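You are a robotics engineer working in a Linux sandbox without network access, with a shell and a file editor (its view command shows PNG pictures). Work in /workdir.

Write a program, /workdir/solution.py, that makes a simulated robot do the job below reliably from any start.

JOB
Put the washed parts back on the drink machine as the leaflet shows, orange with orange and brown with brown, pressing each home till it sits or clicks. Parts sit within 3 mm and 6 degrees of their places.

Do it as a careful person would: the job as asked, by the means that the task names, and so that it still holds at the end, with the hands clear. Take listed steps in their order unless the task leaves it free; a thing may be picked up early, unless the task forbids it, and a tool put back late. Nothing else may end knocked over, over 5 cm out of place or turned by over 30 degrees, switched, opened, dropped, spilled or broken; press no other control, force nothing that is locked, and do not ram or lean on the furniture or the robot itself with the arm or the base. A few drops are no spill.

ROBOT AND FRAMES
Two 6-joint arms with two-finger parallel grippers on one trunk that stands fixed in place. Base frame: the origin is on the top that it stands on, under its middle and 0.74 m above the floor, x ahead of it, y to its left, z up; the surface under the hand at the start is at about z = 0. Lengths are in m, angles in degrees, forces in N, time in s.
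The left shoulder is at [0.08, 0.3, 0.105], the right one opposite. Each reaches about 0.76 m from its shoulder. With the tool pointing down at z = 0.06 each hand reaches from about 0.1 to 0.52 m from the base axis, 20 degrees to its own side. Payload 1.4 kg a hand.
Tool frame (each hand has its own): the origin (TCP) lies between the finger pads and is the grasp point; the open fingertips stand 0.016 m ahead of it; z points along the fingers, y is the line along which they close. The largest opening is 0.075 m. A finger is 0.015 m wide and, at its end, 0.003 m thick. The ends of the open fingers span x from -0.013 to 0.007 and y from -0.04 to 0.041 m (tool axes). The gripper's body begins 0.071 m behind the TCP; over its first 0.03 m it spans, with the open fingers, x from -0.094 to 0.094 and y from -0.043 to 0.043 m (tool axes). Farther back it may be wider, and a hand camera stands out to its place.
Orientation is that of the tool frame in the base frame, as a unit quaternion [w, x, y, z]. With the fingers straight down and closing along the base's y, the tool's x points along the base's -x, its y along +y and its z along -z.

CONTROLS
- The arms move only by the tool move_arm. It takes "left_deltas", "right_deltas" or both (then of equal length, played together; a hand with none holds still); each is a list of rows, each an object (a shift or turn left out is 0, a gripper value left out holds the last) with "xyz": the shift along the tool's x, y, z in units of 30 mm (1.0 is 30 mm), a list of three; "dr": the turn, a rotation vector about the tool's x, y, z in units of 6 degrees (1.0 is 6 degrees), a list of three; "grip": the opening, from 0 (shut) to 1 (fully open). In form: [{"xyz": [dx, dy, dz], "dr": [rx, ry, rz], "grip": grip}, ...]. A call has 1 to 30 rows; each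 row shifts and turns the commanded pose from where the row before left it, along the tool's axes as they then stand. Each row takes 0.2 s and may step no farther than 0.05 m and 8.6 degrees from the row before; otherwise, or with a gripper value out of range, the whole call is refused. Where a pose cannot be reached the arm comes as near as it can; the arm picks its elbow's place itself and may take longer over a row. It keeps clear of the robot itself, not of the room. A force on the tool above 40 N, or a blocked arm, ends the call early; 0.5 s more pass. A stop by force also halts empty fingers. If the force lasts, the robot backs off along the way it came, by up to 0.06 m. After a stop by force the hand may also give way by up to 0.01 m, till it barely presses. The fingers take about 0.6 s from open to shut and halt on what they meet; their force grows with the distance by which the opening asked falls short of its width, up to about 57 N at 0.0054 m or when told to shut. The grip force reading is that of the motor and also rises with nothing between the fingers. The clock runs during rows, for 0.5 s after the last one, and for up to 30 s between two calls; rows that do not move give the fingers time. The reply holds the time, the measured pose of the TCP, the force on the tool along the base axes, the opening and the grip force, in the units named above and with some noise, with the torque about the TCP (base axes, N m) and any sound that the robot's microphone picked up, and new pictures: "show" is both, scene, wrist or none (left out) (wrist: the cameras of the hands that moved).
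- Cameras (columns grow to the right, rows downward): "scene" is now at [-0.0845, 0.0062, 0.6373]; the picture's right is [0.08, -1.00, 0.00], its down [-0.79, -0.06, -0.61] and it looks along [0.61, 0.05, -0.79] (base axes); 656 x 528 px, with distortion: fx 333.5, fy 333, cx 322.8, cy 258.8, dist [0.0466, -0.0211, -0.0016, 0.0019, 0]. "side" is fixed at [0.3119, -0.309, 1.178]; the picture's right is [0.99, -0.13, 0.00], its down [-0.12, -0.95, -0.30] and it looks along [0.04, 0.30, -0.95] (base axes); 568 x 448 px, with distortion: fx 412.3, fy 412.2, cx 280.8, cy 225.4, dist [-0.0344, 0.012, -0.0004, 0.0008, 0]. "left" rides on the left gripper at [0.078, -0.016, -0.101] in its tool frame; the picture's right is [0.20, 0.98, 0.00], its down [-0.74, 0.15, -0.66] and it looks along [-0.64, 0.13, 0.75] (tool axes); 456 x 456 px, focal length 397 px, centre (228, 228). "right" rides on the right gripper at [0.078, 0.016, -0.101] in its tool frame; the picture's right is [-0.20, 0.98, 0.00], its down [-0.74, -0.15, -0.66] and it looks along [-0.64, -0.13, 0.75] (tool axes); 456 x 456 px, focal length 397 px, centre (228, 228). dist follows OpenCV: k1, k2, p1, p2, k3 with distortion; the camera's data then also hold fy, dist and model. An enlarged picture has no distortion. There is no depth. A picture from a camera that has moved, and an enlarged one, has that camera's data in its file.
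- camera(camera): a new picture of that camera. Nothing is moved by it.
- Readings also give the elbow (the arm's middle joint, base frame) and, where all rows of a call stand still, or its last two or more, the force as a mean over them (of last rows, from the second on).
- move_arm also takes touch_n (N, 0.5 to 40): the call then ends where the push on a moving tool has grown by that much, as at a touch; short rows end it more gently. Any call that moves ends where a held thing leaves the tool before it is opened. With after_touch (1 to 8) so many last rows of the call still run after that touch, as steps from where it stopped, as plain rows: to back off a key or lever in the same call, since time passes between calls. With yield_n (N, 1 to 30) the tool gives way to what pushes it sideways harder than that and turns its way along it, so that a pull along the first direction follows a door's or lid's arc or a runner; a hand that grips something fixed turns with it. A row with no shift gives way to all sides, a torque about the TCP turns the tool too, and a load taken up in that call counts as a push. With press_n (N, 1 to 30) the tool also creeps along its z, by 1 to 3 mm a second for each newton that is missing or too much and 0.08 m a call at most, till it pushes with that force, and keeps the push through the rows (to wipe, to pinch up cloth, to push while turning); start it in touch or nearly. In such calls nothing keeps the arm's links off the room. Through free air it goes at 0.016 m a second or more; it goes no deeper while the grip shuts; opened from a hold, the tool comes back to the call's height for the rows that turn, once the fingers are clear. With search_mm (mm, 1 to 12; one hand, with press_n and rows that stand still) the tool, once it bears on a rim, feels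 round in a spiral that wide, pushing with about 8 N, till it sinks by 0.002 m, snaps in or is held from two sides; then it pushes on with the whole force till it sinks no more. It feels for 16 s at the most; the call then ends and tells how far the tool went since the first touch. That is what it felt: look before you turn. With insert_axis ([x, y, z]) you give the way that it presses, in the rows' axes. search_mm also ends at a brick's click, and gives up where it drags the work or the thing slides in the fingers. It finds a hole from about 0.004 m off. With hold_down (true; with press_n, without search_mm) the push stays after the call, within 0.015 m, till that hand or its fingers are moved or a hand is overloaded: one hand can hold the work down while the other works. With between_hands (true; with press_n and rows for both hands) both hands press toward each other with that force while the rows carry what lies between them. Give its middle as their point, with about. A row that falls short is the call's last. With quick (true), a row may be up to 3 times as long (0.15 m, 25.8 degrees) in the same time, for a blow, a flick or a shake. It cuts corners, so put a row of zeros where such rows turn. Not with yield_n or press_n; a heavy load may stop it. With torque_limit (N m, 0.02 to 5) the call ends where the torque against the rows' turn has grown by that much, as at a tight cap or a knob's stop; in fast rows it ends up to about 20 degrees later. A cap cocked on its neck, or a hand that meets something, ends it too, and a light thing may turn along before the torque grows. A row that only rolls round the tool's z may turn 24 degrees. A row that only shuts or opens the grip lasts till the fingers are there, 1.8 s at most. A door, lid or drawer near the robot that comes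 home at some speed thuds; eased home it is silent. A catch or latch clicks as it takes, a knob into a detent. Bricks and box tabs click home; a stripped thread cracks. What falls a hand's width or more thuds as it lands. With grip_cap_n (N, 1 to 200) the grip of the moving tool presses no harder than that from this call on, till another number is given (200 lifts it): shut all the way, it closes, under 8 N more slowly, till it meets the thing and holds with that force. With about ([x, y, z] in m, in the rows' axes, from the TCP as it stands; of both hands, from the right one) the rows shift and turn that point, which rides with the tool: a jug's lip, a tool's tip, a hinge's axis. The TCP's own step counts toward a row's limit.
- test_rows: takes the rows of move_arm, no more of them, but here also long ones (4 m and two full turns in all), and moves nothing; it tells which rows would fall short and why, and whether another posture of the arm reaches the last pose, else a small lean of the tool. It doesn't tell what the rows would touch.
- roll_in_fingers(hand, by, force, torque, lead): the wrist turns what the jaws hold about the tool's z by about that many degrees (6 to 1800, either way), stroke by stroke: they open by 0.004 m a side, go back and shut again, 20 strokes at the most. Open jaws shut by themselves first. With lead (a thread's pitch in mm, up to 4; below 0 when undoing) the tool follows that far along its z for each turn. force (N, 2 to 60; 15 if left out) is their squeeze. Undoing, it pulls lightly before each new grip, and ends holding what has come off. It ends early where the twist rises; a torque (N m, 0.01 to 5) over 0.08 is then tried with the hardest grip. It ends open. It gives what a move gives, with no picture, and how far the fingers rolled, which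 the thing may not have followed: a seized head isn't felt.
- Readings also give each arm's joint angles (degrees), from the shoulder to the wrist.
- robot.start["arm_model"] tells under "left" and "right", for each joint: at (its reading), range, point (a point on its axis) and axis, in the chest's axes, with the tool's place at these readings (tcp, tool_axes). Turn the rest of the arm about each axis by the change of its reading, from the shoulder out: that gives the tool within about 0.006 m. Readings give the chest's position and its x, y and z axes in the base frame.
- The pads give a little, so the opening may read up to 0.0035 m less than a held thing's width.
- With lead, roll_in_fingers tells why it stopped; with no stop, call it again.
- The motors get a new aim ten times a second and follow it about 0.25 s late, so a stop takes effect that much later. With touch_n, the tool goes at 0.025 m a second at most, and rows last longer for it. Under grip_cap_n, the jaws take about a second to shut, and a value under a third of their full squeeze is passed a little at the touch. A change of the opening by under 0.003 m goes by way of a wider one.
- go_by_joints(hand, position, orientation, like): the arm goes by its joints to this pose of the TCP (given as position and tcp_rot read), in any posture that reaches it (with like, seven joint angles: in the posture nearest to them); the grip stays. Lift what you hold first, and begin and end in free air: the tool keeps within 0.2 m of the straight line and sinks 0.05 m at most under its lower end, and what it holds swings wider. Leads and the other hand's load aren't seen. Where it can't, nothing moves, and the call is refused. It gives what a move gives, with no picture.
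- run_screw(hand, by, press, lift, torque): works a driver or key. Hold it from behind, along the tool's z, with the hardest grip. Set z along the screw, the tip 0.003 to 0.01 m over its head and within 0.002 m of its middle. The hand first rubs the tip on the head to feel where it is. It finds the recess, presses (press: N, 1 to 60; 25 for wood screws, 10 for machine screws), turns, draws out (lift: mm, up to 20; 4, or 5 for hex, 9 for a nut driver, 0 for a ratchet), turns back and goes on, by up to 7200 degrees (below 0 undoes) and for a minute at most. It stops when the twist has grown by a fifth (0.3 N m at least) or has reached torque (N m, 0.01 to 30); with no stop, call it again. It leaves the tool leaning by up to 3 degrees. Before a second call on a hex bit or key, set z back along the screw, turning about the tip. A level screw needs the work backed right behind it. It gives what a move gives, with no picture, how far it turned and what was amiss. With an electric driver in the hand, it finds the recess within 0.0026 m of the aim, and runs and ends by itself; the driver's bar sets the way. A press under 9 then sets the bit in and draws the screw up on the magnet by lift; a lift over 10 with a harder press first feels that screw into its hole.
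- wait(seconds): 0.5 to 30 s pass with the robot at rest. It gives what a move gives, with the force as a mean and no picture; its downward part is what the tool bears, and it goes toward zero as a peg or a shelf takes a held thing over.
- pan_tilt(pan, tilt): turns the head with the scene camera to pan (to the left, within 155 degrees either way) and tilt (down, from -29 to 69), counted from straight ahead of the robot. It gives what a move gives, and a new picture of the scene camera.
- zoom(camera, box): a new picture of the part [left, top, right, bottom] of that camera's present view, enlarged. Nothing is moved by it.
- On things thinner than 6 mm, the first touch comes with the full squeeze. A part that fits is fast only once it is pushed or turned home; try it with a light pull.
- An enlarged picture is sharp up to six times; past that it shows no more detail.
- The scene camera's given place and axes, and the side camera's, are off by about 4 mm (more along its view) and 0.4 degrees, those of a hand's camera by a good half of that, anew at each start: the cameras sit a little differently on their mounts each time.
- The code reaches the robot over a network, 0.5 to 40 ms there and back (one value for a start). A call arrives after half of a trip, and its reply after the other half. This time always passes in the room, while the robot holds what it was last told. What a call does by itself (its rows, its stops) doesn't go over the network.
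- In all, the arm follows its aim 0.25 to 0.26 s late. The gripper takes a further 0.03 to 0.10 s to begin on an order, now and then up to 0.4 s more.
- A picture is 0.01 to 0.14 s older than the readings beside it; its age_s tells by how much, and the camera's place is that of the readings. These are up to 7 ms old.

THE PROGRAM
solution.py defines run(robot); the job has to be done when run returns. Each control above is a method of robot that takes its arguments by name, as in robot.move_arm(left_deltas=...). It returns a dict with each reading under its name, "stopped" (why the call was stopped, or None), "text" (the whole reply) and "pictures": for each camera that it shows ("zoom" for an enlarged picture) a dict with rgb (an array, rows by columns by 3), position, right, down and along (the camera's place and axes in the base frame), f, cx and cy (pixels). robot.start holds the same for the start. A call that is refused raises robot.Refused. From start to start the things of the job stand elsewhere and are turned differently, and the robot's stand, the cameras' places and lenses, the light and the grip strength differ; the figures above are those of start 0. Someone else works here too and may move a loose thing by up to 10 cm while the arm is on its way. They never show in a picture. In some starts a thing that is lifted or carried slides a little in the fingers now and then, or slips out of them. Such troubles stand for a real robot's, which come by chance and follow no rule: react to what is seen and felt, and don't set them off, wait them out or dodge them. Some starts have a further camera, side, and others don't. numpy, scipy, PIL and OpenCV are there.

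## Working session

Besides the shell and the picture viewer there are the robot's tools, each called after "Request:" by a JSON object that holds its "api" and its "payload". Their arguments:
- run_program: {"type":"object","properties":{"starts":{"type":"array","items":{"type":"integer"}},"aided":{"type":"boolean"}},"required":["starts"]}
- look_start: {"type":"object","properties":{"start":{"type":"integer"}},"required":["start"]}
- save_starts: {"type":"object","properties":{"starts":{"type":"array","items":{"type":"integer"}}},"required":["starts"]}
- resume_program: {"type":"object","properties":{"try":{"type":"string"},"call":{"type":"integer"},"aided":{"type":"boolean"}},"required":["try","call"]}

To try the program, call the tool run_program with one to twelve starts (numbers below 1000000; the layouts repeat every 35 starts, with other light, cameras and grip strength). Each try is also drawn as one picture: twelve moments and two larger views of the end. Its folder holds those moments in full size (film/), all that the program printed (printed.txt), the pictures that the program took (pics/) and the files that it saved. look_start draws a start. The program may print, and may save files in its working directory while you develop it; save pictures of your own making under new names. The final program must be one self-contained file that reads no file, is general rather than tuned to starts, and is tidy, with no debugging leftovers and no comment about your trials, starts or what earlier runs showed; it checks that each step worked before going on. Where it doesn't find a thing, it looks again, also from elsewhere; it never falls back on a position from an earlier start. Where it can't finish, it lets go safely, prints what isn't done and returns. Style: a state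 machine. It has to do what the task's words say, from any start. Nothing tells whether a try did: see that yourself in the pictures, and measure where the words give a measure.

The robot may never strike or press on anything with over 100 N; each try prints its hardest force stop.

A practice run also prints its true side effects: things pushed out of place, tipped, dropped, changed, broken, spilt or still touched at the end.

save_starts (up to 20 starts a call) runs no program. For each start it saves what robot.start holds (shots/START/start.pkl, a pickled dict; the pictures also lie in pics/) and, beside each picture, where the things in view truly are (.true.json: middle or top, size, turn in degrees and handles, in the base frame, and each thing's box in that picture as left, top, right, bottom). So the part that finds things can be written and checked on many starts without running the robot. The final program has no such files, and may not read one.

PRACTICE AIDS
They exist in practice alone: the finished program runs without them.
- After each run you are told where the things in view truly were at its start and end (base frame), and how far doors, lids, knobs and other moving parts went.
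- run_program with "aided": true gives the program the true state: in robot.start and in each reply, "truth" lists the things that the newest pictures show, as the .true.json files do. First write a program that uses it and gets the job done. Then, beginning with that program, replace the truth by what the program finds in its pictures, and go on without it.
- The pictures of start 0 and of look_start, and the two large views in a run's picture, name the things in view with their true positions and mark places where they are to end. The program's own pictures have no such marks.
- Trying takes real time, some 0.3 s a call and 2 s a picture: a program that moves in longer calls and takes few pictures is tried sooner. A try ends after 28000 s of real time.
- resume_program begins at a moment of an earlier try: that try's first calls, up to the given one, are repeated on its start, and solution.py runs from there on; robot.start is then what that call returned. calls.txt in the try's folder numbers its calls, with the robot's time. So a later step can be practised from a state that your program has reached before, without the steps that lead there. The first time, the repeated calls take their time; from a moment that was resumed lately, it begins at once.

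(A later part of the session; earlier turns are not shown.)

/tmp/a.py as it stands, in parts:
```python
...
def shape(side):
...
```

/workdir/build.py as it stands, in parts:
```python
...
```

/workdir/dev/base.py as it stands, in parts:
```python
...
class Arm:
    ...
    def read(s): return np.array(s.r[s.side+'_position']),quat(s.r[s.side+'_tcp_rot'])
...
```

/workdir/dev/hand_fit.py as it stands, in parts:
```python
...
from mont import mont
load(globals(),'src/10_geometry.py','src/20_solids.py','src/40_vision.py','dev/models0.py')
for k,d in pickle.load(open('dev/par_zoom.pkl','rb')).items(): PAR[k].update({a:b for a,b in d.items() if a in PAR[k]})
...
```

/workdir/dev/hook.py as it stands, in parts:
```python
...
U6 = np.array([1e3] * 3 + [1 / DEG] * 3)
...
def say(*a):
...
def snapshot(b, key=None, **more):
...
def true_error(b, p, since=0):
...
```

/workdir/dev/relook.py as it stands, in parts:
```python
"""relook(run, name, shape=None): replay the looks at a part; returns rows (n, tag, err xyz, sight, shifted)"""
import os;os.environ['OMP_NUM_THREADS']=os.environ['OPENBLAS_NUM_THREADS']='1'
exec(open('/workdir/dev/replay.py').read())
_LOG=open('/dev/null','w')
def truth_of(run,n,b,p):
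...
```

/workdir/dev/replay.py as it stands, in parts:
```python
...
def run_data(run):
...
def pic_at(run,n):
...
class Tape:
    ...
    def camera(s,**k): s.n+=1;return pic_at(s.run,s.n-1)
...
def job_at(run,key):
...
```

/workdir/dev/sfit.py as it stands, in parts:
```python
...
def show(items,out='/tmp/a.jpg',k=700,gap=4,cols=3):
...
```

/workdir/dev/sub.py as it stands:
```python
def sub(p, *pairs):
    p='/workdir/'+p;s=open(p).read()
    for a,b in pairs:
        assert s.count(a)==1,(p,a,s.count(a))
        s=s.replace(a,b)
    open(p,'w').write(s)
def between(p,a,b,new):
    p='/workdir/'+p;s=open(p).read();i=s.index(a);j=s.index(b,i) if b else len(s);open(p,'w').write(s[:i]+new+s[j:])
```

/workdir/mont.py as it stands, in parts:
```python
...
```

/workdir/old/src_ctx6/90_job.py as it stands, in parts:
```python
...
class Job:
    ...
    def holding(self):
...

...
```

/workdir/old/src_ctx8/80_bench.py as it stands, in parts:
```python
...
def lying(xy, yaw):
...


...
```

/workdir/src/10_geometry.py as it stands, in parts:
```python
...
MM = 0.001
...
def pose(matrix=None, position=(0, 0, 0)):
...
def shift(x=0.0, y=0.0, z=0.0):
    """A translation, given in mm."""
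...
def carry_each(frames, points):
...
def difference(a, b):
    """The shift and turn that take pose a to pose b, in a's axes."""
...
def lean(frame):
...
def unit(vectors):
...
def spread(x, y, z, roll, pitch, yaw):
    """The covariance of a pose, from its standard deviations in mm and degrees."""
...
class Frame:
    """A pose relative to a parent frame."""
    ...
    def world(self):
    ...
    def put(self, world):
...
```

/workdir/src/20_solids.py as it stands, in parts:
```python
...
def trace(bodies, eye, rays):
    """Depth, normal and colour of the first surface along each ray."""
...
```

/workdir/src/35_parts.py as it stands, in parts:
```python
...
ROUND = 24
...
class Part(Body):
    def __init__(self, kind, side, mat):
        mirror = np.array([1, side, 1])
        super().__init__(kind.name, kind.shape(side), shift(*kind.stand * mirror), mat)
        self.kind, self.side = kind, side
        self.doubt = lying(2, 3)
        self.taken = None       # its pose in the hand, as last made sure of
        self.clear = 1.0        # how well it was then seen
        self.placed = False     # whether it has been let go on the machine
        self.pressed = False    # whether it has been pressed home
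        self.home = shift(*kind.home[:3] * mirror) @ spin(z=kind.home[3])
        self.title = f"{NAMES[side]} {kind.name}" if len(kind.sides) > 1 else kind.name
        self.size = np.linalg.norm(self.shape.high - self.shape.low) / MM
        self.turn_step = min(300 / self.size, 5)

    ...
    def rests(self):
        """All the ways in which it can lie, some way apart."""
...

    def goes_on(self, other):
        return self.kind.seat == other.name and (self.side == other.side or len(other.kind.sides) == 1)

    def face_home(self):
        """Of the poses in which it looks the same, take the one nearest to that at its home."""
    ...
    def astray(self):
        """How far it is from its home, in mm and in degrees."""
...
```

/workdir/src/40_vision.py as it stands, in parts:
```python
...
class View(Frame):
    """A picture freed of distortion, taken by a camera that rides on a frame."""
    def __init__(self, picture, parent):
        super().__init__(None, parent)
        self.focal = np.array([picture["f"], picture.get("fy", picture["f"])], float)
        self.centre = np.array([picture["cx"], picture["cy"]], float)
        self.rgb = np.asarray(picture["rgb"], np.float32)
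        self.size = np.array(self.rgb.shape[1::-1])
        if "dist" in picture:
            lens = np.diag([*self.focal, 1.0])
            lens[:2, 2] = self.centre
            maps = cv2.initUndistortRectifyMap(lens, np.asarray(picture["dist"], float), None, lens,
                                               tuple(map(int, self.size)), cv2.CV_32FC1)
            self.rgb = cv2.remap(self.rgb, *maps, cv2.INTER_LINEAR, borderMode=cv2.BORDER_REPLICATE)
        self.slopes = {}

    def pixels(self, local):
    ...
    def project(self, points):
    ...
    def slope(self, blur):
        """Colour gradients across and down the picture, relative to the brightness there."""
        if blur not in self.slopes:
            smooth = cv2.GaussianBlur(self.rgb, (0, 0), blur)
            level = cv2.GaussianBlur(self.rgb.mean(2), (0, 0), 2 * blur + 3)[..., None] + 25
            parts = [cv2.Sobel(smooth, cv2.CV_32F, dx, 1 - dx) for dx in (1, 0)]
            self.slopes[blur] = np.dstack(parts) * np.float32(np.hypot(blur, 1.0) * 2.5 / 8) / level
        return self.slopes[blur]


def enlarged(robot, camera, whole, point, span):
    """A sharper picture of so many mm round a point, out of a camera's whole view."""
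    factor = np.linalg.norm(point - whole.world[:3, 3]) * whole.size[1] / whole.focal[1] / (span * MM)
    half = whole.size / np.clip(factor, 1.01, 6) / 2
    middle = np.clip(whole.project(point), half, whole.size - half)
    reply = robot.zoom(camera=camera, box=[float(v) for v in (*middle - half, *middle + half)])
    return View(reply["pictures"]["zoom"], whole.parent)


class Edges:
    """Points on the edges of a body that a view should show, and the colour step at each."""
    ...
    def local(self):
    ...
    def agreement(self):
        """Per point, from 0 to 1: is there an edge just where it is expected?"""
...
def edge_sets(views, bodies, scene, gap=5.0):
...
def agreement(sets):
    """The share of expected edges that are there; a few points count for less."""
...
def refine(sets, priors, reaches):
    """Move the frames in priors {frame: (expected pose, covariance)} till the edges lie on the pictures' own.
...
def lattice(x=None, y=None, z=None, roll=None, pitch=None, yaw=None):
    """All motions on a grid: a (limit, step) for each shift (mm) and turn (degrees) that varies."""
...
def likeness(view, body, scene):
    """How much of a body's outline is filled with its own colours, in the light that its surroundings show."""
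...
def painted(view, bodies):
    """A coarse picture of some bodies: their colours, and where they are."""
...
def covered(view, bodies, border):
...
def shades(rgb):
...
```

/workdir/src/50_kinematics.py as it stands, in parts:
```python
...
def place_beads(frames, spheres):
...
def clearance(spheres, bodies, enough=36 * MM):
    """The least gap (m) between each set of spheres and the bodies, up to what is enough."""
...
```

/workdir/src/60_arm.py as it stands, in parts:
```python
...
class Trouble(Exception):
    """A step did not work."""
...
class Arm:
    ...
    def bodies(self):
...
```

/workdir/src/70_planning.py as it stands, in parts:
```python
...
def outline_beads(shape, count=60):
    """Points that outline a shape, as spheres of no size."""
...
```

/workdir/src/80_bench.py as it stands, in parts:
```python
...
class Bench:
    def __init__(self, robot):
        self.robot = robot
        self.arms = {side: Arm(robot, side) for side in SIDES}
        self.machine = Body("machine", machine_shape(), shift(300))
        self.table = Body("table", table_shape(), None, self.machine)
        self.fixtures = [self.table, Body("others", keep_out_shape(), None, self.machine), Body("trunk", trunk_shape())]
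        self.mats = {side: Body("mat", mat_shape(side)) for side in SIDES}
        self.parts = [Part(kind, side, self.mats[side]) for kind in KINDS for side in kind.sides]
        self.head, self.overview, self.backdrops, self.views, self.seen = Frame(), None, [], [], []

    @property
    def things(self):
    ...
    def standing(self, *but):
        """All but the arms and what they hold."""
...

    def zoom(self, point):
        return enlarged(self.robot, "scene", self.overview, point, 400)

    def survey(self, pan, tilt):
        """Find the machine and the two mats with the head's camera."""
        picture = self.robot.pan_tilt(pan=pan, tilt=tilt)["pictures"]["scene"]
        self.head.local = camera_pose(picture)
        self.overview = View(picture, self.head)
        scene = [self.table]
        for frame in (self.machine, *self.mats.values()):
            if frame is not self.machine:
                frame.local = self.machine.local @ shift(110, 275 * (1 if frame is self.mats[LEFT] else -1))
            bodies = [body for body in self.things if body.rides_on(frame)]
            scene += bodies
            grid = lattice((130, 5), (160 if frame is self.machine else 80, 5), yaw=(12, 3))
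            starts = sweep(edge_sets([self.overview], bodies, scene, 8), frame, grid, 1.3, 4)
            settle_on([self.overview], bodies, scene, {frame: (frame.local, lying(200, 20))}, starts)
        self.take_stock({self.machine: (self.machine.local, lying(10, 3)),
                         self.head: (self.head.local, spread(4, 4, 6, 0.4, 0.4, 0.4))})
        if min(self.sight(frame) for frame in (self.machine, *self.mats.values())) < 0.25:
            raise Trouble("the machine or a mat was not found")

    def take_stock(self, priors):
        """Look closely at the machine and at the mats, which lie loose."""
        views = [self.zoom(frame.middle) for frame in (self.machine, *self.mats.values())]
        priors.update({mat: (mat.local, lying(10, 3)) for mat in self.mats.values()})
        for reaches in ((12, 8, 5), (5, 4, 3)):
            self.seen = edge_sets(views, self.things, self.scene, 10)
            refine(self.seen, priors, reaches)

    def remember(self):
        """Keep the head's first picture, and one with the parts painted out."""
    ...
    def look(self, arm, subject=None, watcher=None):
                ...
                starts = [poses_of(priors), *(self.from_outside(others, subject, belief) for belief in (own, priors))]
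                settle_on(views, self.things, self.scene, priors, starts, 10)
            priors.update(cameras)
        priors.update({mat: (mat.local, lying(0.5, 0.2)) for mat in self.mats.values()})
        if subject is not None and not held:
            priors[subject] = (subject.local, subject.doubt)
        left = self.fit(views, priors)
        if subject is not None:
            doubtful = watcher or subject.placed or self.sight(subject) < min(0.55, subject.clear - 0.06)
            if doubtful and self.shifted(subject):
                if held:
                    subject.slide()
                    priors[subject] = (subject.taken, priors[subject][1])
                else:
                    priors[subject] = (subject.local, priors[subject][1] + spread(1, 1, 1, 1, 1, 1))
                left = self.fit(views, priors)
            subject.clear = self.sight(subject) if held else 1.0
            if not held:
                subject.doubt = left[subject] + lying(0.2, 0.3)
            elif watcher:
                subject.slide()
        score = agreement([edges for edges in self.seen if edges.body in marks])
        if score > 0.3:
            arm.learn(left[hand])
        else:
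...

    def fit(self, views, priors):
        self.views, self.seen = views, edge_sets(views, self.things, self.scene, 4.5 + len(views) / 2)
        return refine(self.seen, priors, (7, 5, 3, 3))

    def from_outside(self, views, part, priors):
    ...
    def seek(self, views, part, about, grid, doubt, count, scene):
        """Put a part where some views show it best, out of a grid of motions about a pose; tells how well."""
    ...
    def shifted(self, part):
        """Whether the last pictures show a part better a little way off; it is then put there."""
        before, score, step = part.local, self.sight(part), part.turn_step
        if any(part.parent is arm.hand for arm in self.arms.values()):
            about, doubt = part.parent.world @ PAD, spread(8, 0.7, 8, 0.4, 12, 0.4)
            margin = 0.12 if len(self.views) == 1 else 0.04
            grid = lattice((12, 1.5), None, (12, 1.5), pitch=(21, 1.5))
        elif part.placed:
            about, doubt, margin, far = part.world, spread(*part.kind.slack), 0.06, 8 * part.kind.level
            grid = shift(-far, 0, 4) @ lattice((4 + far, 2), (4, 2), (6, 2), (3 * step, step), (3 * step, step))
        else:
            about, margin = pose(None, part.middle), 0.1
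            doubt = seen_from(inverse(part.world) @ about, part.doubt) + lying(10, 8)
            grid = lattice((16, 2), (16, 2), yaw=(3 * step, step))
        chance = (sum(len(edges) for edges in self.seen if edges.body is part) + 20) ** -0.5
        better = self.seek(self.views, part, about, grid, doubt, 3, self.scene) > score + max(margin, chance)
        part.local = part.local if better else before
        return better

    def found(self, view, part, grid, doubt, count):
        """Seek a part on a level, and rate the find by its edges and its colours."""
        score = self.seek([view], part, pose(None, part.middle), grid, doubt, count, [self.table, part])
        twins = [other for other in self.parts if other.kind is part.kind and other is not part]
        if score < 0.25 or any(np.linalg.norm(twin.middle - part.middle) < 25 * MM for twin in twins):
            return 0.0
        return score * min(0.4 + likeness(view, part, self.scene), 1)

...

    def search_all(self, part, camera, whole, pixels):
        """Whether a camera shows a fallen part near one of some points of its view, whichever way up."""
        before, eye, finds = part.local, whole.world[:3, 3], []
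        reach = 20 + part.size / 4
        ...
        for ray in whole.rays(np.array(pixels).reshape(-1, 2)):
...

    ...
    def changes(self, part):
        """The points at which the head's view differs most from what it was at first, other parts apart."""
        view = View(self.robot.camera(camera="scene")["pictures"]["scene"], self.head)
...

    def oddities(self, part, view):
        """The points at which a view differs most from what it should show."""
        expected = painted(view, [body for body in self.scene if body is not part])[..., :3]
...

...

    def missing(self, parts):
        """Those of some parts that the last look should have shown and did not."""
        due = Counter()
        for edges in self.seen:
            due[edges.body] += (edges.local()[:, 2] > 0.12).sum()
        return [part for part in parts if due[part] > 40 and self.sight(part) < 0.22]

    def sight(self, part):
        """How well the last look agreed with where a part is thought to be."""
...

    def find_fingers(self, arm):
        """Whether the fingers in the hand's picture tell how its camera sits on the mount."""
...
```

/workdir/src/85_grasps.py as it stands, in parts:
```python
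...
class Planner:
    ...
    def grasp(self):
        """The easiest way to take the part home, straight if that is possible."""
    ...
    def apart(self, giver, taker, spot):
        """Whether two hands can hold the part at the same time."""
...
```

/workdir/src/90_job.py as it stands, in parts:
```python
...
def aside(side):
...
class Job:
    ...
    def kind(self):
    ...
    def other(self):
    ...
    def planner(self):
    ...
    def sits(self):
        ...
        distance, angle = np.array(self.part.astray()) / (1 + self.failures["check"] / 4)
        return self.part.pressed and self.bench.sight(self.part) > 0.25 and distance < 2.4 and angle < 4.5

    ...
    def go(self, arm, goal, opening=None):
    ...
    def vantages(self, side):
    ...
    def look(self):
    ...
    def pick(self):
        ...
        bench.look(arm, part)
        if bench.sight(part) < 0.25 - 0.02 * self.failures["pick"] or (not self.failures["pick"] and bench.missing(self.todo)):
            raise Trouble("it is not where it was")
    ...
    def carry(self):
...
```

```bash
cd /workdir; cat > src/82_search.py <<'E'


# --------------------------------------------------------------------------
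# Searching for a part that has been moved or has fallen
# --------------------------------------------------------------------------

@dataclass
class Find:
    rating: float
    weight: float               # more for a good rating and for many edges
    place: np.ndarray
    eye: np.ndarray             # from where it was seen


class Search:
    """Gathers the places at which pictures seem to show a part."""

    def __init__(self, bench, part):
        self.bench, self.part, self.start, self.finds = bench, part, part.world, []

    @property
    def others(self):
        return [body for body in self.bench.scene if body is not self.part]

    @property
    def best(self):
        return max(self.finds, key=lambda find: find.weight, default=Find(0, 0, self.start, None))

    def closer(self, camera, whole, point, span):
        view = enlarged(self.bench.robot, camera, whole, point, span)
        view.overlook(self.others)
        return view

    def attempt(self, view, place, grid, doubt, count):
        """Seek the part about a place; a find is rated by its edges and colours, and lower for each miss there."""
        bench, part = self.bench, self.part
        part.put(place)
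        score = bench.seek([view], part, pose(None, part.middle), grid, doubt, count, [bench.table, part])
        twins = [other for other in bench.parts if other.kind is part.kind and other is not part]
        if score > 0.2 and all(np.linalg.norm(twin.middle - part.middle) > 25 * MM for twin in twins):
            rating = score * min(0.4 + likeness(view, part, bench.scene), 1) * 0.8 ** sum(map(part.is_near, part.missed))
            weight = (rating - 0.15) * len(Edges(view, part, bench.scene)) ** 0.3
            self.finds.append(Find(rating, weight, part.world, view.world[:3, 3]))
        part.put(self.start)

    def nearby(self):
        """Try the part as it lay, in its place or moved by up to a hand's length."""
        view = self.closer("scene", self.bench.overview, self.part.middle, 400)
        for reach, count in ((6, 1), (114, 8)):
            grid = lattice((reach, 3), (reach, 3), yaw=None if self.part.kind.turns == ROUND else (24, 6))
            self.attempt(view, self.start, grid, lying(200, 30), count)

    def among(self, camera, whole, pixels):
        """Try the part near some points of a camera's view, whichever way up."""
        part, eye, reach = self.part, whole.world[:3, 3], 20 + self.part.size / 4
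        grid = lattice((reach, 3), (reach, 3), yaw=(15, 2 * part.turn_step))
        for ray in whole.rays(np.array(pixels).reshape(-1, 2)):
            spot = eye + ray * trace(self.bench.standing(part), eye, ray[None])[0]
            view = self.closer(camera, whole, spot, part.size + 140)
            for rest in part.rests():
                place = pose(None, spot + (ray / ray[2] - [0, 0, 1]) * carry(rest, part.shape.middle)[2]) @ rest
                self.attempt(view, place, grid, spread(200, 200, 3, 6, 6, 30), 2)
            if self.best.rating > 0.5:
                return

    def settle(self, enough):
        """Whether the best find is good enough; the part is then put there, to rest on what is under it."""
        part, find = self.part, self.best
        if find.rating < enough:
            return False
        part.put(find.place)
        if not part.is_near(self.start):
            places = np.array([shift(*far * unit(part.middle - find.eye)) @ find.place for far in range(-20, 60)])
            touching = clearance(place_beads(places, outline_beads(part.shape)), self.bench.standing(part)) < 0
            if touching.any() and not touching[0]:
                part.put(places[touching.argmax()])
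        part.doubt = spread(4, 4, 2, 0.3, 0.3, 4) if lean(part.world) < 0.5 else spread(4, 4, 4, 4, 4, 4)
        return True

    def changes(self):
        """The points at which the head's view differs most from what it was at first, other parts apart."""
        bench = self.bench
        view = View(bench.robot.camera(camera="scene")["pictures"]["scene"], bench.head)
        change = np.min([abs(shades(view.rgb) - backdrop).max(2) for backdrop in bench.backdrops], 0)
        known = covered(view, [body for body in self.others if body.berth or body in bench.parts], 3)
        return self.blots(view, np.clip(change - 0.08, 0, 0.3) * (1 - 0.75 * known), 5)

    def oddities(self, view):
        """The points at which a view differs most from what it should show."""
        expected = painted(view, self.others)[..., :3]
        known = expected[..., 0] >= 0
        cast = shades(view.rgb) - shades(np.maximum(expected, 0))
        cast -= np.median(cast[known], axis=0)
        return self.blots(view, np.clip(np.maximum(np.ptp(cast, axis=2), abs(cast.mean(2)) / 2) - 0.25, 0, 0.3) * known, 3)

    def blots(self, view, marks, count):
        """The middles of the densest few blots of about the part's size, out of those on the table within reach."""
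        eye = view.world[:3, 3]
        size = self.part.size * MM * view.focal[0] / eye[2]
        density = cv2.GaussianBlur(marks.astype(np.float32), (0, 0), size / 7)
        rows, columns = np.nonzero((density == maximum_filter(density, int(size / 2))) & (density > 0.005))
        pixels = np.c_[columns, rows][np.argsort(-density[rows, columns])]
        rays = view.rays(pixels)
        spots = eye + rays * trace(self.bench.standing(self.part), eye, rays)[0][:, None]
        return pixels[(spots[:, 0] > -50 * MM) & (np.linalg.norm(spots[:, :2] * [1, 0.8], axis=1) < 0.75)][:count]
E
cat > /tmp/e.py <<'E'
exec(open('/workdir/dev/sub.py').read())
between('src/80_bench.py','    def found(self, view, part, grid, doubt, count):','    def find_fingers','''    def missing(self, parts):
        """Those of some parts that the last look should have shown and did not."""
        return [part for part in parts if self.due[part] > 40 and self.sights[part] < 0.22]

''')
sub('src/80_bench.py',
 ("self.head, self.overview, self.backdrops, self.views, self.seen = Frame(), None, [], [], []",
  """self.head, self.overview, self.backdrops, self.views, self.seen = Frame(), None, [], [], []
        self.sights = Counter()     # how well the last look agreed with where each thing is thought to be
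        self.due = Counter()        # how many points of it that look should have shown sharply"""),
 ("""    def zoom(self, point):
        return enlarged(self.robot, "scene", self.overview, point, 400)

""",""),
 ("if min(self.sight(frame) for","if min(self.sights[frame] for"),
 ("views = [self.zoom(frame.middle) for frame in (self.machine, *self.mats.values())]",
  """views = [enlarged(self.robot, "scene", self.overview, frame.middle, 400) for frame in (self.machine, *self.mats.values())]"""),
 ("""        for reaches in ((12, 8, 5), (5, 4, 3)):
            self.seen = edge_sets(views, self.things, self.scene, 10)
            refine(self.seen, priors, reaches)
""","""        for reaches in ((12, 8, 5), (5, 4, 3)):
            self.fit(views, priors, reaches, 10)
"""),
 ("self.sight(subject) < min(0.55","self.sights[subject] < min(0.55"),
 ("subject.clear = self.sight(subject) if","subject.clear = self.sights[subject] if"),
 ("""    def fit(self, views, priors):
        self.views, self.seen = views, edge_sets(views, self.things, self.scene, 4.5 + len(views) / 2)
        return refine(self.seen, priors, (7, 5, 3, 3))
""","""    def fit(self, views, priors, reaches=(7, 5, 3, 3), gap=None):
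        """Fit some frames to all the edges in some views, and note how well each thing agrees then."""
        self.views, self.seen = views, edge_sets(views, self.things, self.scene, gap or 4.5 + len(views) / 2)
        left = refine(self.seen, priors, reaches)
        for thing in self.things:
            sets = [edges for edges in self.seen if edges.body is thing]
            self.sights[thing], self.due[thing] = agreement(sets), sum((edges.local()[:, 2] > 0.12).sum() for edges in sets)
        return left
"""),
 ("part.local, self.sight(part), part.turn_step","part.local, self.sights[part], part.turn_step"),
)
sub('src/40_vision.py',
 ("        self.slopes = {}\n","        self.slopes, self.free = {}, None\n"),
 ('''            self.slopes[blur] = np.dstack(parts) * np.float32(np.hypot(blur, 1.0) * 2.5 / 8) / level
        return self.slopes[blur]
''','''            self.slopes[blur] = np.dstack(parts) * np.float32(np.hypot(blur, 1.0) * 2.5 / 8) / level
            if self.free is not None:
                self.slopes[blur][self.free < 1.5 + 1.3 * blur] = 0
        return self.slopes[blur]

    def overlook(self, bodies):
        """From now on, take no notice of the edges of some known bodies."""
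        free = np.ones(self.rgb.shape[:2], np.uint8)
        for edges in edge_sets([self], bodies, bodies, 1):
            free[tuple(self.pixels(edges.local()).round().astype(int).T[::-1])] = 0
        self.slopes, self.free = {}, cv2.distanceTransform(free, cv2.DIST_L2, 3)
'''))
sub('src/35_parts.py',
 ("        self.pressed = False    # whether it has been pressed home\n","        self.pressed = False    # whether it has been pressed home\n        self.missed = []        # the poses at which it could not be picked up\n"),
 ('''    def goes_on(self, other):''','''    def is_near(self, place):
        """Whether it lies much as at some pose."""
        moves = carry_each(place @ self.kind.alike, self.shape.bounds) - carry(self.world, self.shape.bounds)
        return np.linalg.norm(moves, axis=-1).max(-1).min() < 14 * MM

    def goes_on(self, other):'''))
s=open('/workdir/src/90_job.py').read().replace('self.bench.sight(self.part)','self.bench.sights[self.part]').replace('bench.sight(part)','bench.sights[part]');open('/workdir/src/90_job.py','w').write(s)
E
python3 /tmp/e.py; grep -n "sight(" src/*; grep -n "EDGE_STEP" src/*; cat dev/sim.py | head -40
```

```text
src/80_bench.py:61:        if min(self.sight(frame) for frame in (self.machine, *self.mats.values())) < 0.25:
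src/80_bench.py:121:            doubtful = watcher or subject.placed or self.sight(subject) < min(0.55, subject.clear - 0.06)
src/80_bench.py:129:            subject.clear = self.sight(subject) if held else 1.0
src/80_bench.py:161:        before, score, step = part.local, self.sight(part), part.turn_step
src/80_bench.py:260:        return [part for part in parts if due[part] > 40 and self.sight(part) < 0.22]
src/80_bench.py:262:    def sight(self, part):
src/90_job.py:119:        return self.part.pressed and self.bench.sight(self.part) > 0.25 and distance < 2.4 and angle < 4.5
src/90_job.py:220:        if bench.sight(part) < 0.25 - 0.02 * self.failures["pick"] or (not self.failures["pick"] and bench.missing(self.todo)):
src/90_job.py:408:        if part.placed and self.bench.sight(part) > 0.25:
src/20_solids.py:5:EDGE_STEP = 1.237 * MM
src/20_solids.py:12:    count = int(np.linalg.norm(b - a) / EDGE_STEP) + 1
src/20_solids.py:53:        angle = np.linspace(0, 2 * np.pi, int(2 * np.pi * radius / EDGE_STEP) + 1, endpoint=False)
src/40_vision.py:76:        step = view.pixels(carry(to_view, points + ways * EDGE_STEP)) - pixels
"""offline bench from saved starts: exec(open('dev/sim.py').read())"""
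import sys,glob,pickle,time,json
exec(''.join(open(f).read() for f in sorted(glob.glob('/workdir/src/*.py'))))
exec(open('/workdir/dev/layouts.py').read())
np.set_printoptions(precision=2,suppress=True,linewidth=200)
U6=np.array([1e3]*3+[1/DEG]*3)
def six(T): return difference(np.eye(4),T)*U6
class Fake:
    def __init__(s,start): s.start=start
def bench(n):
    st,T=layout(n);b=Bench(Fake(st));b.machine.local=shift(289,40 if n!=13 else -60)
    for s,k in((1,'orange canister'),(-1,'cocoa canister')): b.mats[s].local=pose(None,[*T[k]['centre'][:2],0])@spin(z=T[k]['yaw']+90)
    b.head.local=camera_pose(st['pictures']['scene']);b.overview=View(st['pictures']['scene'],b.head)
    return b
def put_arm(a,T,width=75):
    a.read=a.chain.joints(T);a.width=width
    for s,f in zip(SIDES,a.fingers): f.local=shift(y=s*width/2)
    a.reckon()
def render(b,frame,f=397,size=(456,456),centre=None,k=1,flip=False):
    v=View(dict(f=f/k,cx=(centre or size)[0]/(1 if centre else 2)/k,cy=(centre or size)[1]/(1 if centre else 2)/k,rgb=np.zeros((size[1]//k,size[0]//k,3))),frame)
    px=np.stack(np.meshgrid(np.arange(v.size[0]),np.arange(v.size[1])),-1).reshape(-1,2).astype(float)
    d,n,c=trace(b.scene,v.world[:3,3],v.rays(px));c[c[:,0]<0]=(150,120,170)
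    im=(c*(0.6+0.3*n[:,2:]+0.15*n[:,1:2])*1.3).clip(0,255).reshape(v.size[1],v.size[0],3).astype(np.uint8)
    return im[::-1,::-1] if flip else im  File "/tmp/e.py", line 30
    ""","""    def fit(self, views, priors, reaches=(7, 5, 3, 3), gap=None):
        ^^^^^^^^^^^^^^^^^^^^^^^^^^^^^^^^^^^^^^^^^^^^^^^^^^^^^^^^^^^^^^^^^^^^
SyntaxError: invalid syntax. Perhaps you forgot a comma?
```

```bash
cd /workdir; python3 - <<'E'
s=open('/tmp/e.py').read()
s=s.replace('''""","""    def fit(self, views, priors, reaches=(7, 5, 3, 3), gap=None):''','''""",\'\'\'    def fit(self, views, priors, reaches=(7, 5, 3, 3), gap=None):''').replace('''        return left
"""),''','''        return left
\'\'\'),''')
s+='''
sub('src/82_search.py',
 ("            self.attempt(view, self.start, grid, lying(200, 30), count)\\n","            self.attempt(view, self.start, grid, lying(200, 30), count)\\n        return self\\n"),
 ("            if self.best.rating > 0.5:\\n                return\\n","            if self.best.rating > 0.5:\\n                break\\n        return self\\n"))
sub('src/35_parts.py',("        self.kind, self.side = kind, side\\n","        self.kind, self.side, self.usual = kind, side, Frame(self.local, mat)\\n"))
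sub('src/90_job.py',
 ("            self.bench.search(part)\\n        self.bench.remember()","            Search(self.bench, part).nearby().settle(0.38)\\n        self.bench.remember()"),
 ("""        if bench.sights[part] < 0.25 - 0.02 * self.failures["pick"] or (not self.failures["pick"] and bench.missing(self.todo)):
            raise Trouble("it is not where it was")
""","""        if bench.sights[part] < 0.25 - 0.03 * self.failures["pick"]:
            raise self.missed("it is not where it was")
        if not self.failures["pick"] and bench.missing(self.todo):
            raise Trouble("something beside it has been moved")
"""),
 ("""        if not arm.holding():
            raise Trouble("the fingers did not close on it")
""","""        if not arm.holding():
            raise self.missed("the fingers did not close on it")
"""),
 ("    # Moves that several states share\\n",\'\'\'    def missed(self, why):
        """The trouble of a part that cannot be picked up where it was thought to be."""
        self.part.missed.append(self.origin)
        return Trouble(why)

    # Moves that several states share
\'\'\'),
 ("""        self.grasp = self.planner.grasp()
""","""        self.grasp = self.planner.grasp()
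        if self.grasp is None:
            raise self.missed("no grip reaches it")
"""))
sub('src/85_grasps.py',("""        if not best:
            raise Trouble("no grip reaches it")
        return best[0]
""","""        return best[0] if best else None
"""))
between('src/90_job.py','        for other in dict.fromkeys(moved','    def put_back',\'\'\'        for other in dict.fromkeys(moved + bench.missing(self.todo[1:])):
            Search(bench, other).nearby().settle(0.38)
        search = Search(bench, part).nearby()
        if not search.settle(0.42) and not any(search.among(*way).settle(0.3) for way in self.outlooks(search, last)):
            raise Trouble("it was not found")
        part.face_home()
        part.placed = part.astray()[0] < 15
        return self.plan

    def outlooks(self, search, last):
        """Cameras with the points of their views at which to seek the part, for as long as they are asked for."""
        bench, part = self.bench, self.part
        likely = np.array([last * [1, 1, 0], *(carry(place, part.shape.middle) for place in (part.usual.world, self.home))])
        yield "scene", bench.overview, [*search.changes(), *bench.overview.project(likely)]
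        for side, arm in bench.arms.items():
            for place in self.vantages(side):
                self.go(arm, place)
                bench.look(arm)
                yield arm.name, arm.view, search.oddities(arm.view)
            self.go(arm, aside(side))

\'\'\')
between('dev/hook.py','def logged(name):','_stock = Bench.take_stock',\'\'\'_shifted = Bench.shifted
def shifted(b, part):
    w0 = part.world; k0 = b.sights[part]; r = _shifted(b, part)
    if r: say('  shifted', part.title, '%.2f' % k0, (difference(w0, part.world) * U6).round(1))
    return r
Bench.shifted = shifted
def logged(name):
    f = getattr(Search, name)
    def g(s, *a):
        t = _time.time(); b, part = s.bench, s.part; snapshot(b, (name, _N[0] + 1), subject=b.parts.index(part), pixels=a[2:]); r = f(s, *a); x = s.best
        say('  ' + name, part.title, 'best %.2f w %.2f' % (x.rating, x.weight), (carry(x.place, part.shape.middle) / MM).round(), 'up', x.place[2, :3].round(2), '%.1fs' % (_time.time() - t), *([np.round(a[2]).tolist()] if a[2:] else []))
        return r
    setattr(Search, name, g)
for _name in ('nearby', 'among'): logged(_name)
_settle = Search.settle
def settle(s, enough):
    r = _settle(s, enough); part = s.part
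    if r: say('  search', part.title, r, (difference(s.start, part.world) * U6).round(1), 'NOW', (part.middle / MM).round(), true_error(s.bench, part))
    return r
Search.settle = settle
\'\'\')
h=open('/workdir/dev/hook.py').read().replace('b.sight(subject)','b.sights[subject]').replace('b.sight(f)','b.sights[f]');open('/workdir/dev/hook.py','w').write(h)
'''
open('/tmp/e.py','w').write(s)
E
python3 /tmp/e.py; grep -n "sight(" src/* dev/*.py; python3 build.py
```

```text
dev/relook.py:27:        b.look(a,p,b.arms[-a.side] if m['helped'] else None);rows.append((k[1],tag,truth_of(run,k[1],b,p),b.sight(p)))
2584 lines
```

```bash
cd /workdir; sed -i 's/b.sight(p)/b.sights[p]/' dev/relook.py; cat > dev/finds.py <<'E'
import os;os.environ['OMP_NUM_THREADS']='1';os.environ['OPENBLAS_NUM_THREADS']='1'
exec(open('/workdir/dev/replay.py').read())
cv2.setNumThreads(1);_LOG=open('/dev/null','w')
def rep(s,truth):
    p=s.part;x=s.best;mid=carry(x.place,p.shape.middle);eye=x.eye if x.eye is not None else mid+1
    off=min(np.linalg.norm(np.cross(mid-t['centre'],unit(mid-eye))) for t in truth)/MM
    return '%s%.2f/%.1f off %3.0f tilt %3.0f'%('T' if off<12 else 'f',x.rating,x.weight,off,lean(x.place))
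for st in sys.argv[1:]:
    run='026_start%s'%st;d,D=run_data(run);seen=set();keys=[k for k in D['snaps'] if isinstance(k,tuple)]
    cases=[k for k in keys if k[0]=='case']
    for key,nxt in zip(cases,cases[1:]+[(0,1e9)]):
        n=key[1];m=pickle.loads(D['snaps'][key])['more'];truth=m['truth']
        if not truth: continue
        tag=(m['subject'],tuple(np.round(np.array(truth[0]['centre'])/.01)))
        if tag in seen: continue
        seen.add(tag);j=job_at(run,key);b=j.bench;p=b.parts[m['subject']];out=[];t0=time.time()
        for k in keys:
            if k[0]=='search' and n<k[1]<nxt[1] and pickle.loads(D['snaps'][k])['more']['subject']==m['subject']:
                b.robot.n=k[1];out.append('near '+rep(Search(b,p).nearby(),truth));break
        b.robot.n=n+1;out.append('| truth '+rep(Search(b,p).among('scene',b.overview,b.overview.project(np.array(truth[0]['centre']))),truth))
        if time.time()-t0<25:
          for k in keys:
            if k[0]=='search_all' and n<k[1]<nxt[1] and (mm:=pickle.loads(D['snaps'][k])['more'])['subject']==m['subject']:
                for i,px in enumerate(mm['pixels'][0][:4]):
                    try:
                        b.robot.n=k[1]+i
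                        if 'zoom' not in pic_at(run,k[1]+i)['pictures']: break
                        out.append('| '+rep(Search(b,p).among('scene',b.overview,px),truth)[:8])
                    except Exception as e: break
                break
        print(st,n,p.title,'tilt',truth[0].get('tilt'),*out,'%.0fs'%(time.time()-t0),flush=True)
E
(timeout 570 python3 dev/finds.py 13 15 17 18 > /tmp/f1.txt 2>&1 &); timeout 570 python3 dev/finds.py 0 14 16 19 > /tmp/f2.txt 2>&1; cat /tmp/f1.txt /tmp/f2.txt
```

```text
13 35 pan tilt 0 near T0.67/3.3 off   2 tilt   0 | truth T0.79/3.6 off   3 tilt 179 12s
13 59 pan tilt 0 near f0.00/0.0 off 267 tilt   1 | truth f0.00/0.0 off 267 tilt   1 | f0.31/0. | f0.32/0. | f0.37/1. | f0.00/0. 36s
13 171 left nozzle tilt 106 near f0.00/0.0 off 176 tilt   0 | truth f0.13/-0.1 off 135 tilt  70 | f0.15/-0 | f0.14/-0 | f0.15/-0 | f0.12/-0 4s
13 519 right nozzle tilt 0 near T0.65/1.8 off   3 tilt   0 | truth T0.48/1.5 off   3 tilt   0 1s
13 568 right funnel tilt 0 near f0.16/0.0 off 168 tilt  52 | truth T0.48/1.8 off   3 tilt   0 | f0.25/0. | f0.33/0. | f0.44/1. | f0.49/1. 9s
13 752 right canister tilt 0 near T0.71/3.6 off   2 tilt   0 | truth T0.73/4.1 off   2 tilt   0 32s
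13 852 right auger tilt 0 near f0.15/-0.0 off 448 tilt   0 | truth T0.66/2.2 off   1 tilt   1 | f0.28/0. | f0.51/1. | f0.00/0. | f0.42/1. 28s
13 959 right auger tilt 126 | truth T0.46/1.4 off   7 tilt   0 | f0.29/0. | f0.51/1. | f0.00/0. | f0.45/1. 20s
13 1058 right auger tilt 62 | truth T0.61/2.1 off   4 tilt   2 | f0.28/0. | f0.50/1. | f0.00/0. | f0.27/0. 22s
13 1116 left chute tilt 70 near T0.42/1.1 off  10 tilt   0 | truth f0.18/0.1 off  53 tilt   0 5s
13 1403 right chute tilt 0 near T0.55/0.9 off   2 tilt   0 | truth T0.71/1.4 off   2 tilt   2 4s
13 1472 left lid tilt 12 near T0.49/1.7 off   4 tilt   0 | truth T0.60/2.5 off   4 tilt  11 5s
13 1552 right lid tilt 0 near f0.00/0.0 off 300 tilt   0 | truth f0.23/0.4 off  51 tilt 149 | f0.19/0. | f0.16/0. | f0.00/0. | f0.10/-0 19s
0 186 left nozzle tilt 70 near f0.10/-0.1 off 227 tilt   0 | truth T0.56/1.8 off   1 tilt  70 | f0.16/0. | T0.40/1. | f0.15/0. | f0.13/-0 3s
0 341 right funnel tilt 0 near T0.76/2.6 off   1 tilt   0 | truth T0.56/2.1 off   1 tilt   0 2s
0 456 right trap tilt 0 near T0.68/2.1 off   1 tilt   0 | truth T0.66/2.5 off   1 tilt   1 1s
0 733 right canister tilt 47 near f0.00/0.0 off  90 tilt   0 | truth f0.35/0.8 off  46 tilt  93 28s
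0 989 left chute tilt 0 near T0.59/1.7 off   3 tilt   0 | truth T0.66/2.4 off   3 tilt   1 4s
0 1095 panel tilt 5 near T0.23/0.2 off   4 tilt   0 | truth f0.34/0.6 off 196 tilt  90 | f0.00/0. | f0.18/0. | f0.53/1. 33s
14 196 right nozzle tilt 0 near T0.62/1.6 off   1 tilt   0 | truth T0.51/1.6 off   0 tilt   1 1s
14 721 left chute tilt 0 near T0.71/1.8 off   5 tilt   0 | truth T0.80/2.4 off   5 tilt   0 4s
14 872 right chute tilt 0 near T0.82/2.8 off   1 tilt   0 | truth T0.86/3.6 off   1 tilt   0 5s
16 35 pan tilt 0 near T0.60/2.6 off   3 tilt   0 | truth T0.78/3.3 off   4 tilt 178 12s
16 241 right nozzle tilt 70 near T0.25/0.4 off   9 tilt   0 | truth T0.55/1.7 off   4 tilt  71 | T0.54/1. | f0.18/0. | f0.18/0. | f0.00/0. 4s
16 272 right nozzle tilt 70 near f0.09/-0.2 off 167 tilt  70 | truth T0.60/1.8 off   4 tilt  70 | T0.56/1. 2s
16 372 right funnel tilt 0 near T0.65/2.2 off   3 tilt   0 | truth T0.60/2.3 off   4 tilt   0 2s
16 533 right trap tilt 0 near T0.67/2.1 off   4 tilt   0 | truth T0.68/2.5 off   4 tilt   1 2s
16 739 left chute tilt 0 near T0.49/1.5 off   3 tilt   0 | truth T0.54/1.8 off   3 tilt   0 5s
16 833 right chute tilt 90 near T0.46/1.3 off   2 tilt   0 | truth f0.30/0.4 off 214 tilt  87 6s
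16 1248 left lid tilt 0 near T0.57/2.0 off   3 tilt   0 | truth T0.59/2.4 off   3 tilt   1 6s
16 1356 panel tilt 100 near f0.47/1.3 off 180 tilt   0 | truth T0.59/2.2 off   1 tilt  91 10s
16 1405 panel tilt 90 | truth T0.85/3.5 off   2 tilt  91 | T0.86/3. 23s
19 113 grille tilt 13 near f0.00/0.0 off 113 tilt   0 | truth f0.36/0.8 off 269 tilt 169 | f0.28/0. | f0.52/1. | f0.47/1. | f0.53/1. 67s
19 240 left nozzle tilt 61 near f0.00/0.0 off 127 tilt   0 | truth T0.25/0.4 off  10 tilt   4 | f0.13/-0 | f0.19/0. | f0.12/-0 | f0.19/0. 3s
19 286 left nozzle tilt 70 near T0.52/1.3 off   5 tilt  70 | truth T0.60/2.0 off   5 tilt  71 1s
19 341 right nozzle tilt 0 near f0.00/0.0 off 163 tilt   0 | truth T0.76/2.7 off   4 tilt   0 | f0.13/-0 | f0.19/0. | T0.76/2. 3s
19 448 right funnel tilt 91 near f0.00/0.0 off 128 tilt   0 | truth f0.39/0.9 off 170 tilt  90 | f0.23/0. | f0.41/1. | f0.25/0. | f0.22/0. 12s
19 600 left trap tilt 0 near T0.60/1.9 off   4 tilt   0 | truth T0.60/2.2 off   4 tilt   0 1s
19 1090 left lid tilt 0 near T0.56/2.0 off   4 tilt   0 | truth T0.58/2.3 off   3 tilt   1 4s
```

```bash
cd /workdir; sed -n 1,40p src/30_shapes.py; cd runs; python3 ../mont.py ../pics/m.png 4 0.55 026_start13/p060zoom.png 026_start16/p834zoom.png 026_start19/p114zoom.png 026_start19/p449zoom.png 026_start13/p172zoom.png 026_start13/p1553zoom.png 026_start19/p241zoom.png 026_start13/p1117zoom.png
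```

```text
# --------------------------------------------------------------------------
# The machine, its parts and the hand (mm; x away from the robot, z up)
# --------------------------------------------------------------------------

DARK, BLACK, GREY = (66, 66, 72), (25, 25, 25), (48, 48, 46)
WHITE, STEEL, WOOD = (215, 218, 215), (125, 127, 138), (125, 100, 65)
GREEN, BLUE, SLATE, BEECH = (65, 155, 95), (60, 115, 185), (118, 135, 140), (200, 182, 130)
LEFT, RIGHT = 1, -1
SIDES = (LEFT, RIGHT)
NAMES = {LEFT: "left", RIGHT: "right"}
TINT = {LEFT: (235, 130, 35), RIGHT: (105, 58, 48)}


def both(half, middle=0.0):
    return middle - half, middle + half


def tray(xs, half, zs, wall, colour, y=0.0):
    """Four walls round a rectangle."""
    return [box((xs[0], xs[0] + wall), both(half, y), zs, colour),
            box((xs[1] - wall, xs[1]), both(half, y), zs, colour),
            *(box(xs, (y + s * half, y + s * (half - wall)), zs, colour) for s in SIDES)]


def machine_shape():
    pieces = [box((36.3, 169.5), both(109.9), (0, 171.9), DARK),
              box((-46, 36.3), both(109.9), (115, 124.6), DARK),
              box((-69, 36.3), both(109.9), (0, 7.8), DARK)]
    for s in SIDES:
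        rail = [(-69, 109.9), (-69, 101.2), (-55.8, 96.1), (36.3, 96.1), (36.3, 109.9)]
        pieces += [Turned([(0, 124.65), (7.5, 124.65)], BLACK, (0, 50 * s, 0)),
                   box((56.1, 146.4), both(22.1, 50 * s), (171, 172), TINT[s]),
                   *tray((42.2, 160.5), 32.3, (171.9, 178.3), 3.2, DARK, 50 * s),
                   box((-46, -30.5), (100.8 * s, 109.9 * s), (124.6, 160), DARK),
                   box((-46, -41.2), (94.3 * s, 100.8 * s), (124.6, 160), DARK),
                   box((-35.1, -30.5), (94.3 * s, 100.8 * s), (124.6, 160), DARK),
                   Block([(x, y * s, z) for x, y in rail for z in (7.8, 17.6)], DARK)]
    return Shape(*pieces)
```

View /workdir/pics/m.png

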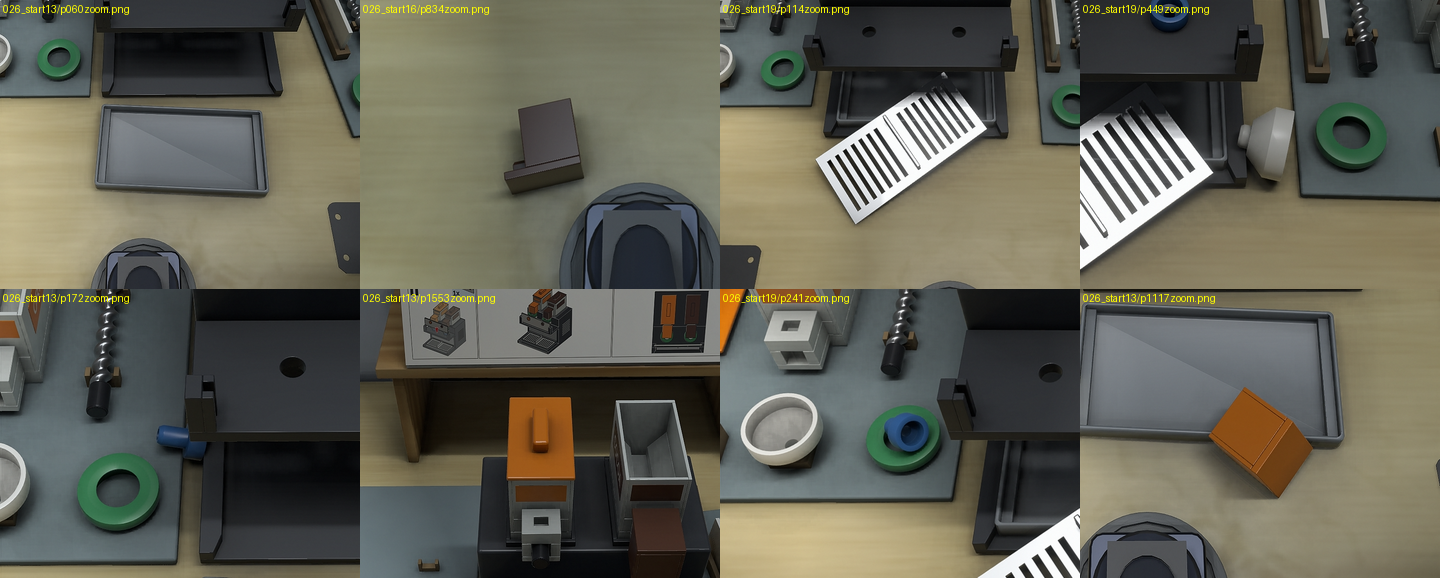

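```bash
cd /workdir; sed -n 56,154p src/30_shapes.py
```

```text
def grille_shape(side):
    slots = [box(both(33.5), both(1.5, s * (15.1 + 11.3 * i)), (2, 3.05), UNKNOWN) for s in SIDES for i in range(7)]
    return Shape(box(both(43.6), both(91), (0, 3), STEEL), box(both(36), both(1.4), (3, 20.6), STEEL), *slots)


def nozzle_shape(side):
    return Shape(Turned([(0, 0), (5, 0), (7, 3), (7, 20.6), (13.3, 20.6), (13.3, 31.7), (9.2, 31.7), (9.2, 22.9),
                         (3.9, 22.9), (3.9, 1)], BLUE))


def funnel_shape(side):
    return Shape(Turned([(0, 0), (6.6, 0), (8.6, 3), (8.6, 9), (26.9, 22.7), (26.9, 36.8), (23.6, 36.8), (23.6, 22.6),
                         (5, 11), (5, 1)], WHITE))


def trap_shape(side):
    return Shape(Turned([(14.3, 0), (23, 0), (23, 5), (26.9, 5), (26.9, 14.6), (14.3, 14.6), (14.3, 0.01)], GREEN))


def canister_shape(side):
    spout, wide = (-69.9, -40.2), both(17.1)
    pieces = [*tray((-40.2, 69.6), 28, (0, 80), 2.9, WHITE), box((-39, 68.5), both(27), (1, 30), WHITE, plain=True),
              box(spout, wide, (8.7, 15), WHITE), box((-69.9, -60.5), wide, (31.8, 45.2), WHITE),
              box((-49.6, -40.2), wide, (31.8, 45.2), WHITE), box((-40.3, -39), both(22), (55.3, 74.1), TINT[side])]
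    for s in SIDES:
        pieces += [box(spout, (8.5 * s, 17.1 * s), (15, 31.8), WHITE),
                   box((-60.5, -49.6), (6.5 * s, 17.1 * s), (31.8, 45.2), WHITE),
                   box((-25.4, 55), (27 * s, 28.1 * s), (40, 68.2), TINT[side])]
    return Shape(*pieces)


def auger_shape(side):
    return Shape(Turned([(0, -75.3), (7.4, -75.3), (7.4, -54), (0, -54)], BLACK, axis="x"),
                 Turned([(6.9, -54), (6.9, 65)], UNKNOWN, axis="x"),
                 Turned([(6.9, 65), (2.5, 75.7), (0, 75.7)], DARK, axis="x"), ripple=13.5)


def chute_shape(side):
    tint = TINT[side]
    return Shape(box(both(24.8), both(20.4), (38.3, 42.9), tint), box((-24.8, -22.1), both(20.4), (0, 38.3), tint),
                 box(both(5, 14.8), both(5.9), (28.9, 38.3), tint, plain=True),
                 *(box((-24.8, 10.6), (17.7 * s, 20.4 * s), (0, 38.3), tint) for s in SIDES))


def lid_shape(side):
    tint = TINT[side]
    return Shape(box(both(55.9), both(28.7), (5, 8), tint), box(both(23.9), both(6.5), (8, 20.2), tint),
                 box(both(50.8), both(23.9), (0, 5), tint))


def panel_shape(side):
    discs = [Turned([(0, -2.7), (11, -2.7)], TINT[s], (-50 * s, 0, 35), "y") for s in SIDES]
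    return Shape(box(both(100), both(2.5), (0, 54.8), WHITE), *discs)


def finger_shape(s):
    def section(z, xs, ys):
        return [(x, s * y, z) for x in xs for y in ys]

    tip, knee = section(16, (-7.2, 5.2), (0, 2.2)), section(-13.1, (-30, 6.1), (0.3, 6.8))
    root = section(-56.6, (-67.3, 6.8), (2.7, 24.6))
    foot = section(-56, (-72, 9), (1, 25)) + section(-72, (-88, 9), (1, 25))
    return Shape(Block(tip + knee, GREY), Block(knee + root, GREY), Block(foot, UNKNOWN, plain=True))


def hand_shape(mount):
    """The gripper's body, and the camera on its bracket."""
    camera = carry(mount, box(both(15), both(15), (-30, -2), UNKNOWN).corners) / MM
    ends = np.array([(-15, 0, -128), camera.mean(0) - [4, 0, 0]])
    bracket = [end + [0, y, z] for end in ends for y in both(7) for z in both(7)]
    return Shape(box((-94, 8), both(44), (-97, -71), UNKNOWN, plain=True), post(32, (-200, -97), (-44, 0, 0)),
                 Block(camera, UNKNOWN, plain=True), Block(bracket, UNKNOWN, plain=True))


def post(radius, heights, at=(0, 0, 0)):
    low, high = heights
    return Turned([(0, low), (radius, low), (radius, high), (0, high)], UNKNOWN, at, plain=True)


def trunk_shape():
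    """The robot's mast and the feet of its arms."""
    return Shape(post(52, (0, 50)), post(30, (50, 500), (-15, 0, 0)),
                 *(post(45, (0, 140), (60, 300 * s, 0)) for s in SIDES),
                 *(box((22, 98), both(105, 300 * s), (0, 5), UNKNOWN, plain=True) for s in SIDES))


def table_shape():
    return Shape(box((-360, 570), (-1200, 455), (-20, 0), BEECH, plain=True))


def keep_out_shape():
    """The room behind and beside the mats, where other things stand."""
    return Shape(box((362, 600), both(280), (0, 140), UNKNOWN, plain=True),
                 box((390, 600), both(280), (0, 600), UNKNOWN, plain=True),
                 box((10, 200), (-800, -480), (0, 70), UNKNOWN, plain=True))
```

```bash
cd /workdir; cat > /tmp/d.py <<'E'
exec(open('/workdir/dev/replay.py').read())
for run,n in (('026_start13',59),('026_start16',833),('026_start19',448)):
    d,D=run_data(run);m=pickle.loads(D['snaps'][('case',n)])['more'];j=job_at(run,('case',n));b=j.bench;p=b.parts[m['subject']];c=np.array(m['truth'][0]['centre'])
    eye=b.overview.world[:3,3];ray=unit(c-eye)
    print(eye,c,[(x.name,trace([x],eye,ray[None])[0].round(3)) for x in b.scene+b.fixtures if trace([x],eye,ray[None])[0]<5])
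E
python3 /tmp/d.py
```

```text
[-0.09 -0.    0.64] [ 0.15 -0.04  0.01] [('table', array([0.69])), ('table', array([0.69])), ('trunk', array([0.15]))]
[-0.08  0.    0.64] [0.08 0.07 0.02] [('table', array([0.66])), ('chute', array([0.62])), ('table', array([0.66])), ('trunk', array([0.18]))]
[-0.09  0.    0.64] [ 0.25 -0.08  0.03] [('table', array([0.73])), ('table', array([0.73])), ('trunk', array([0.16]))]
```

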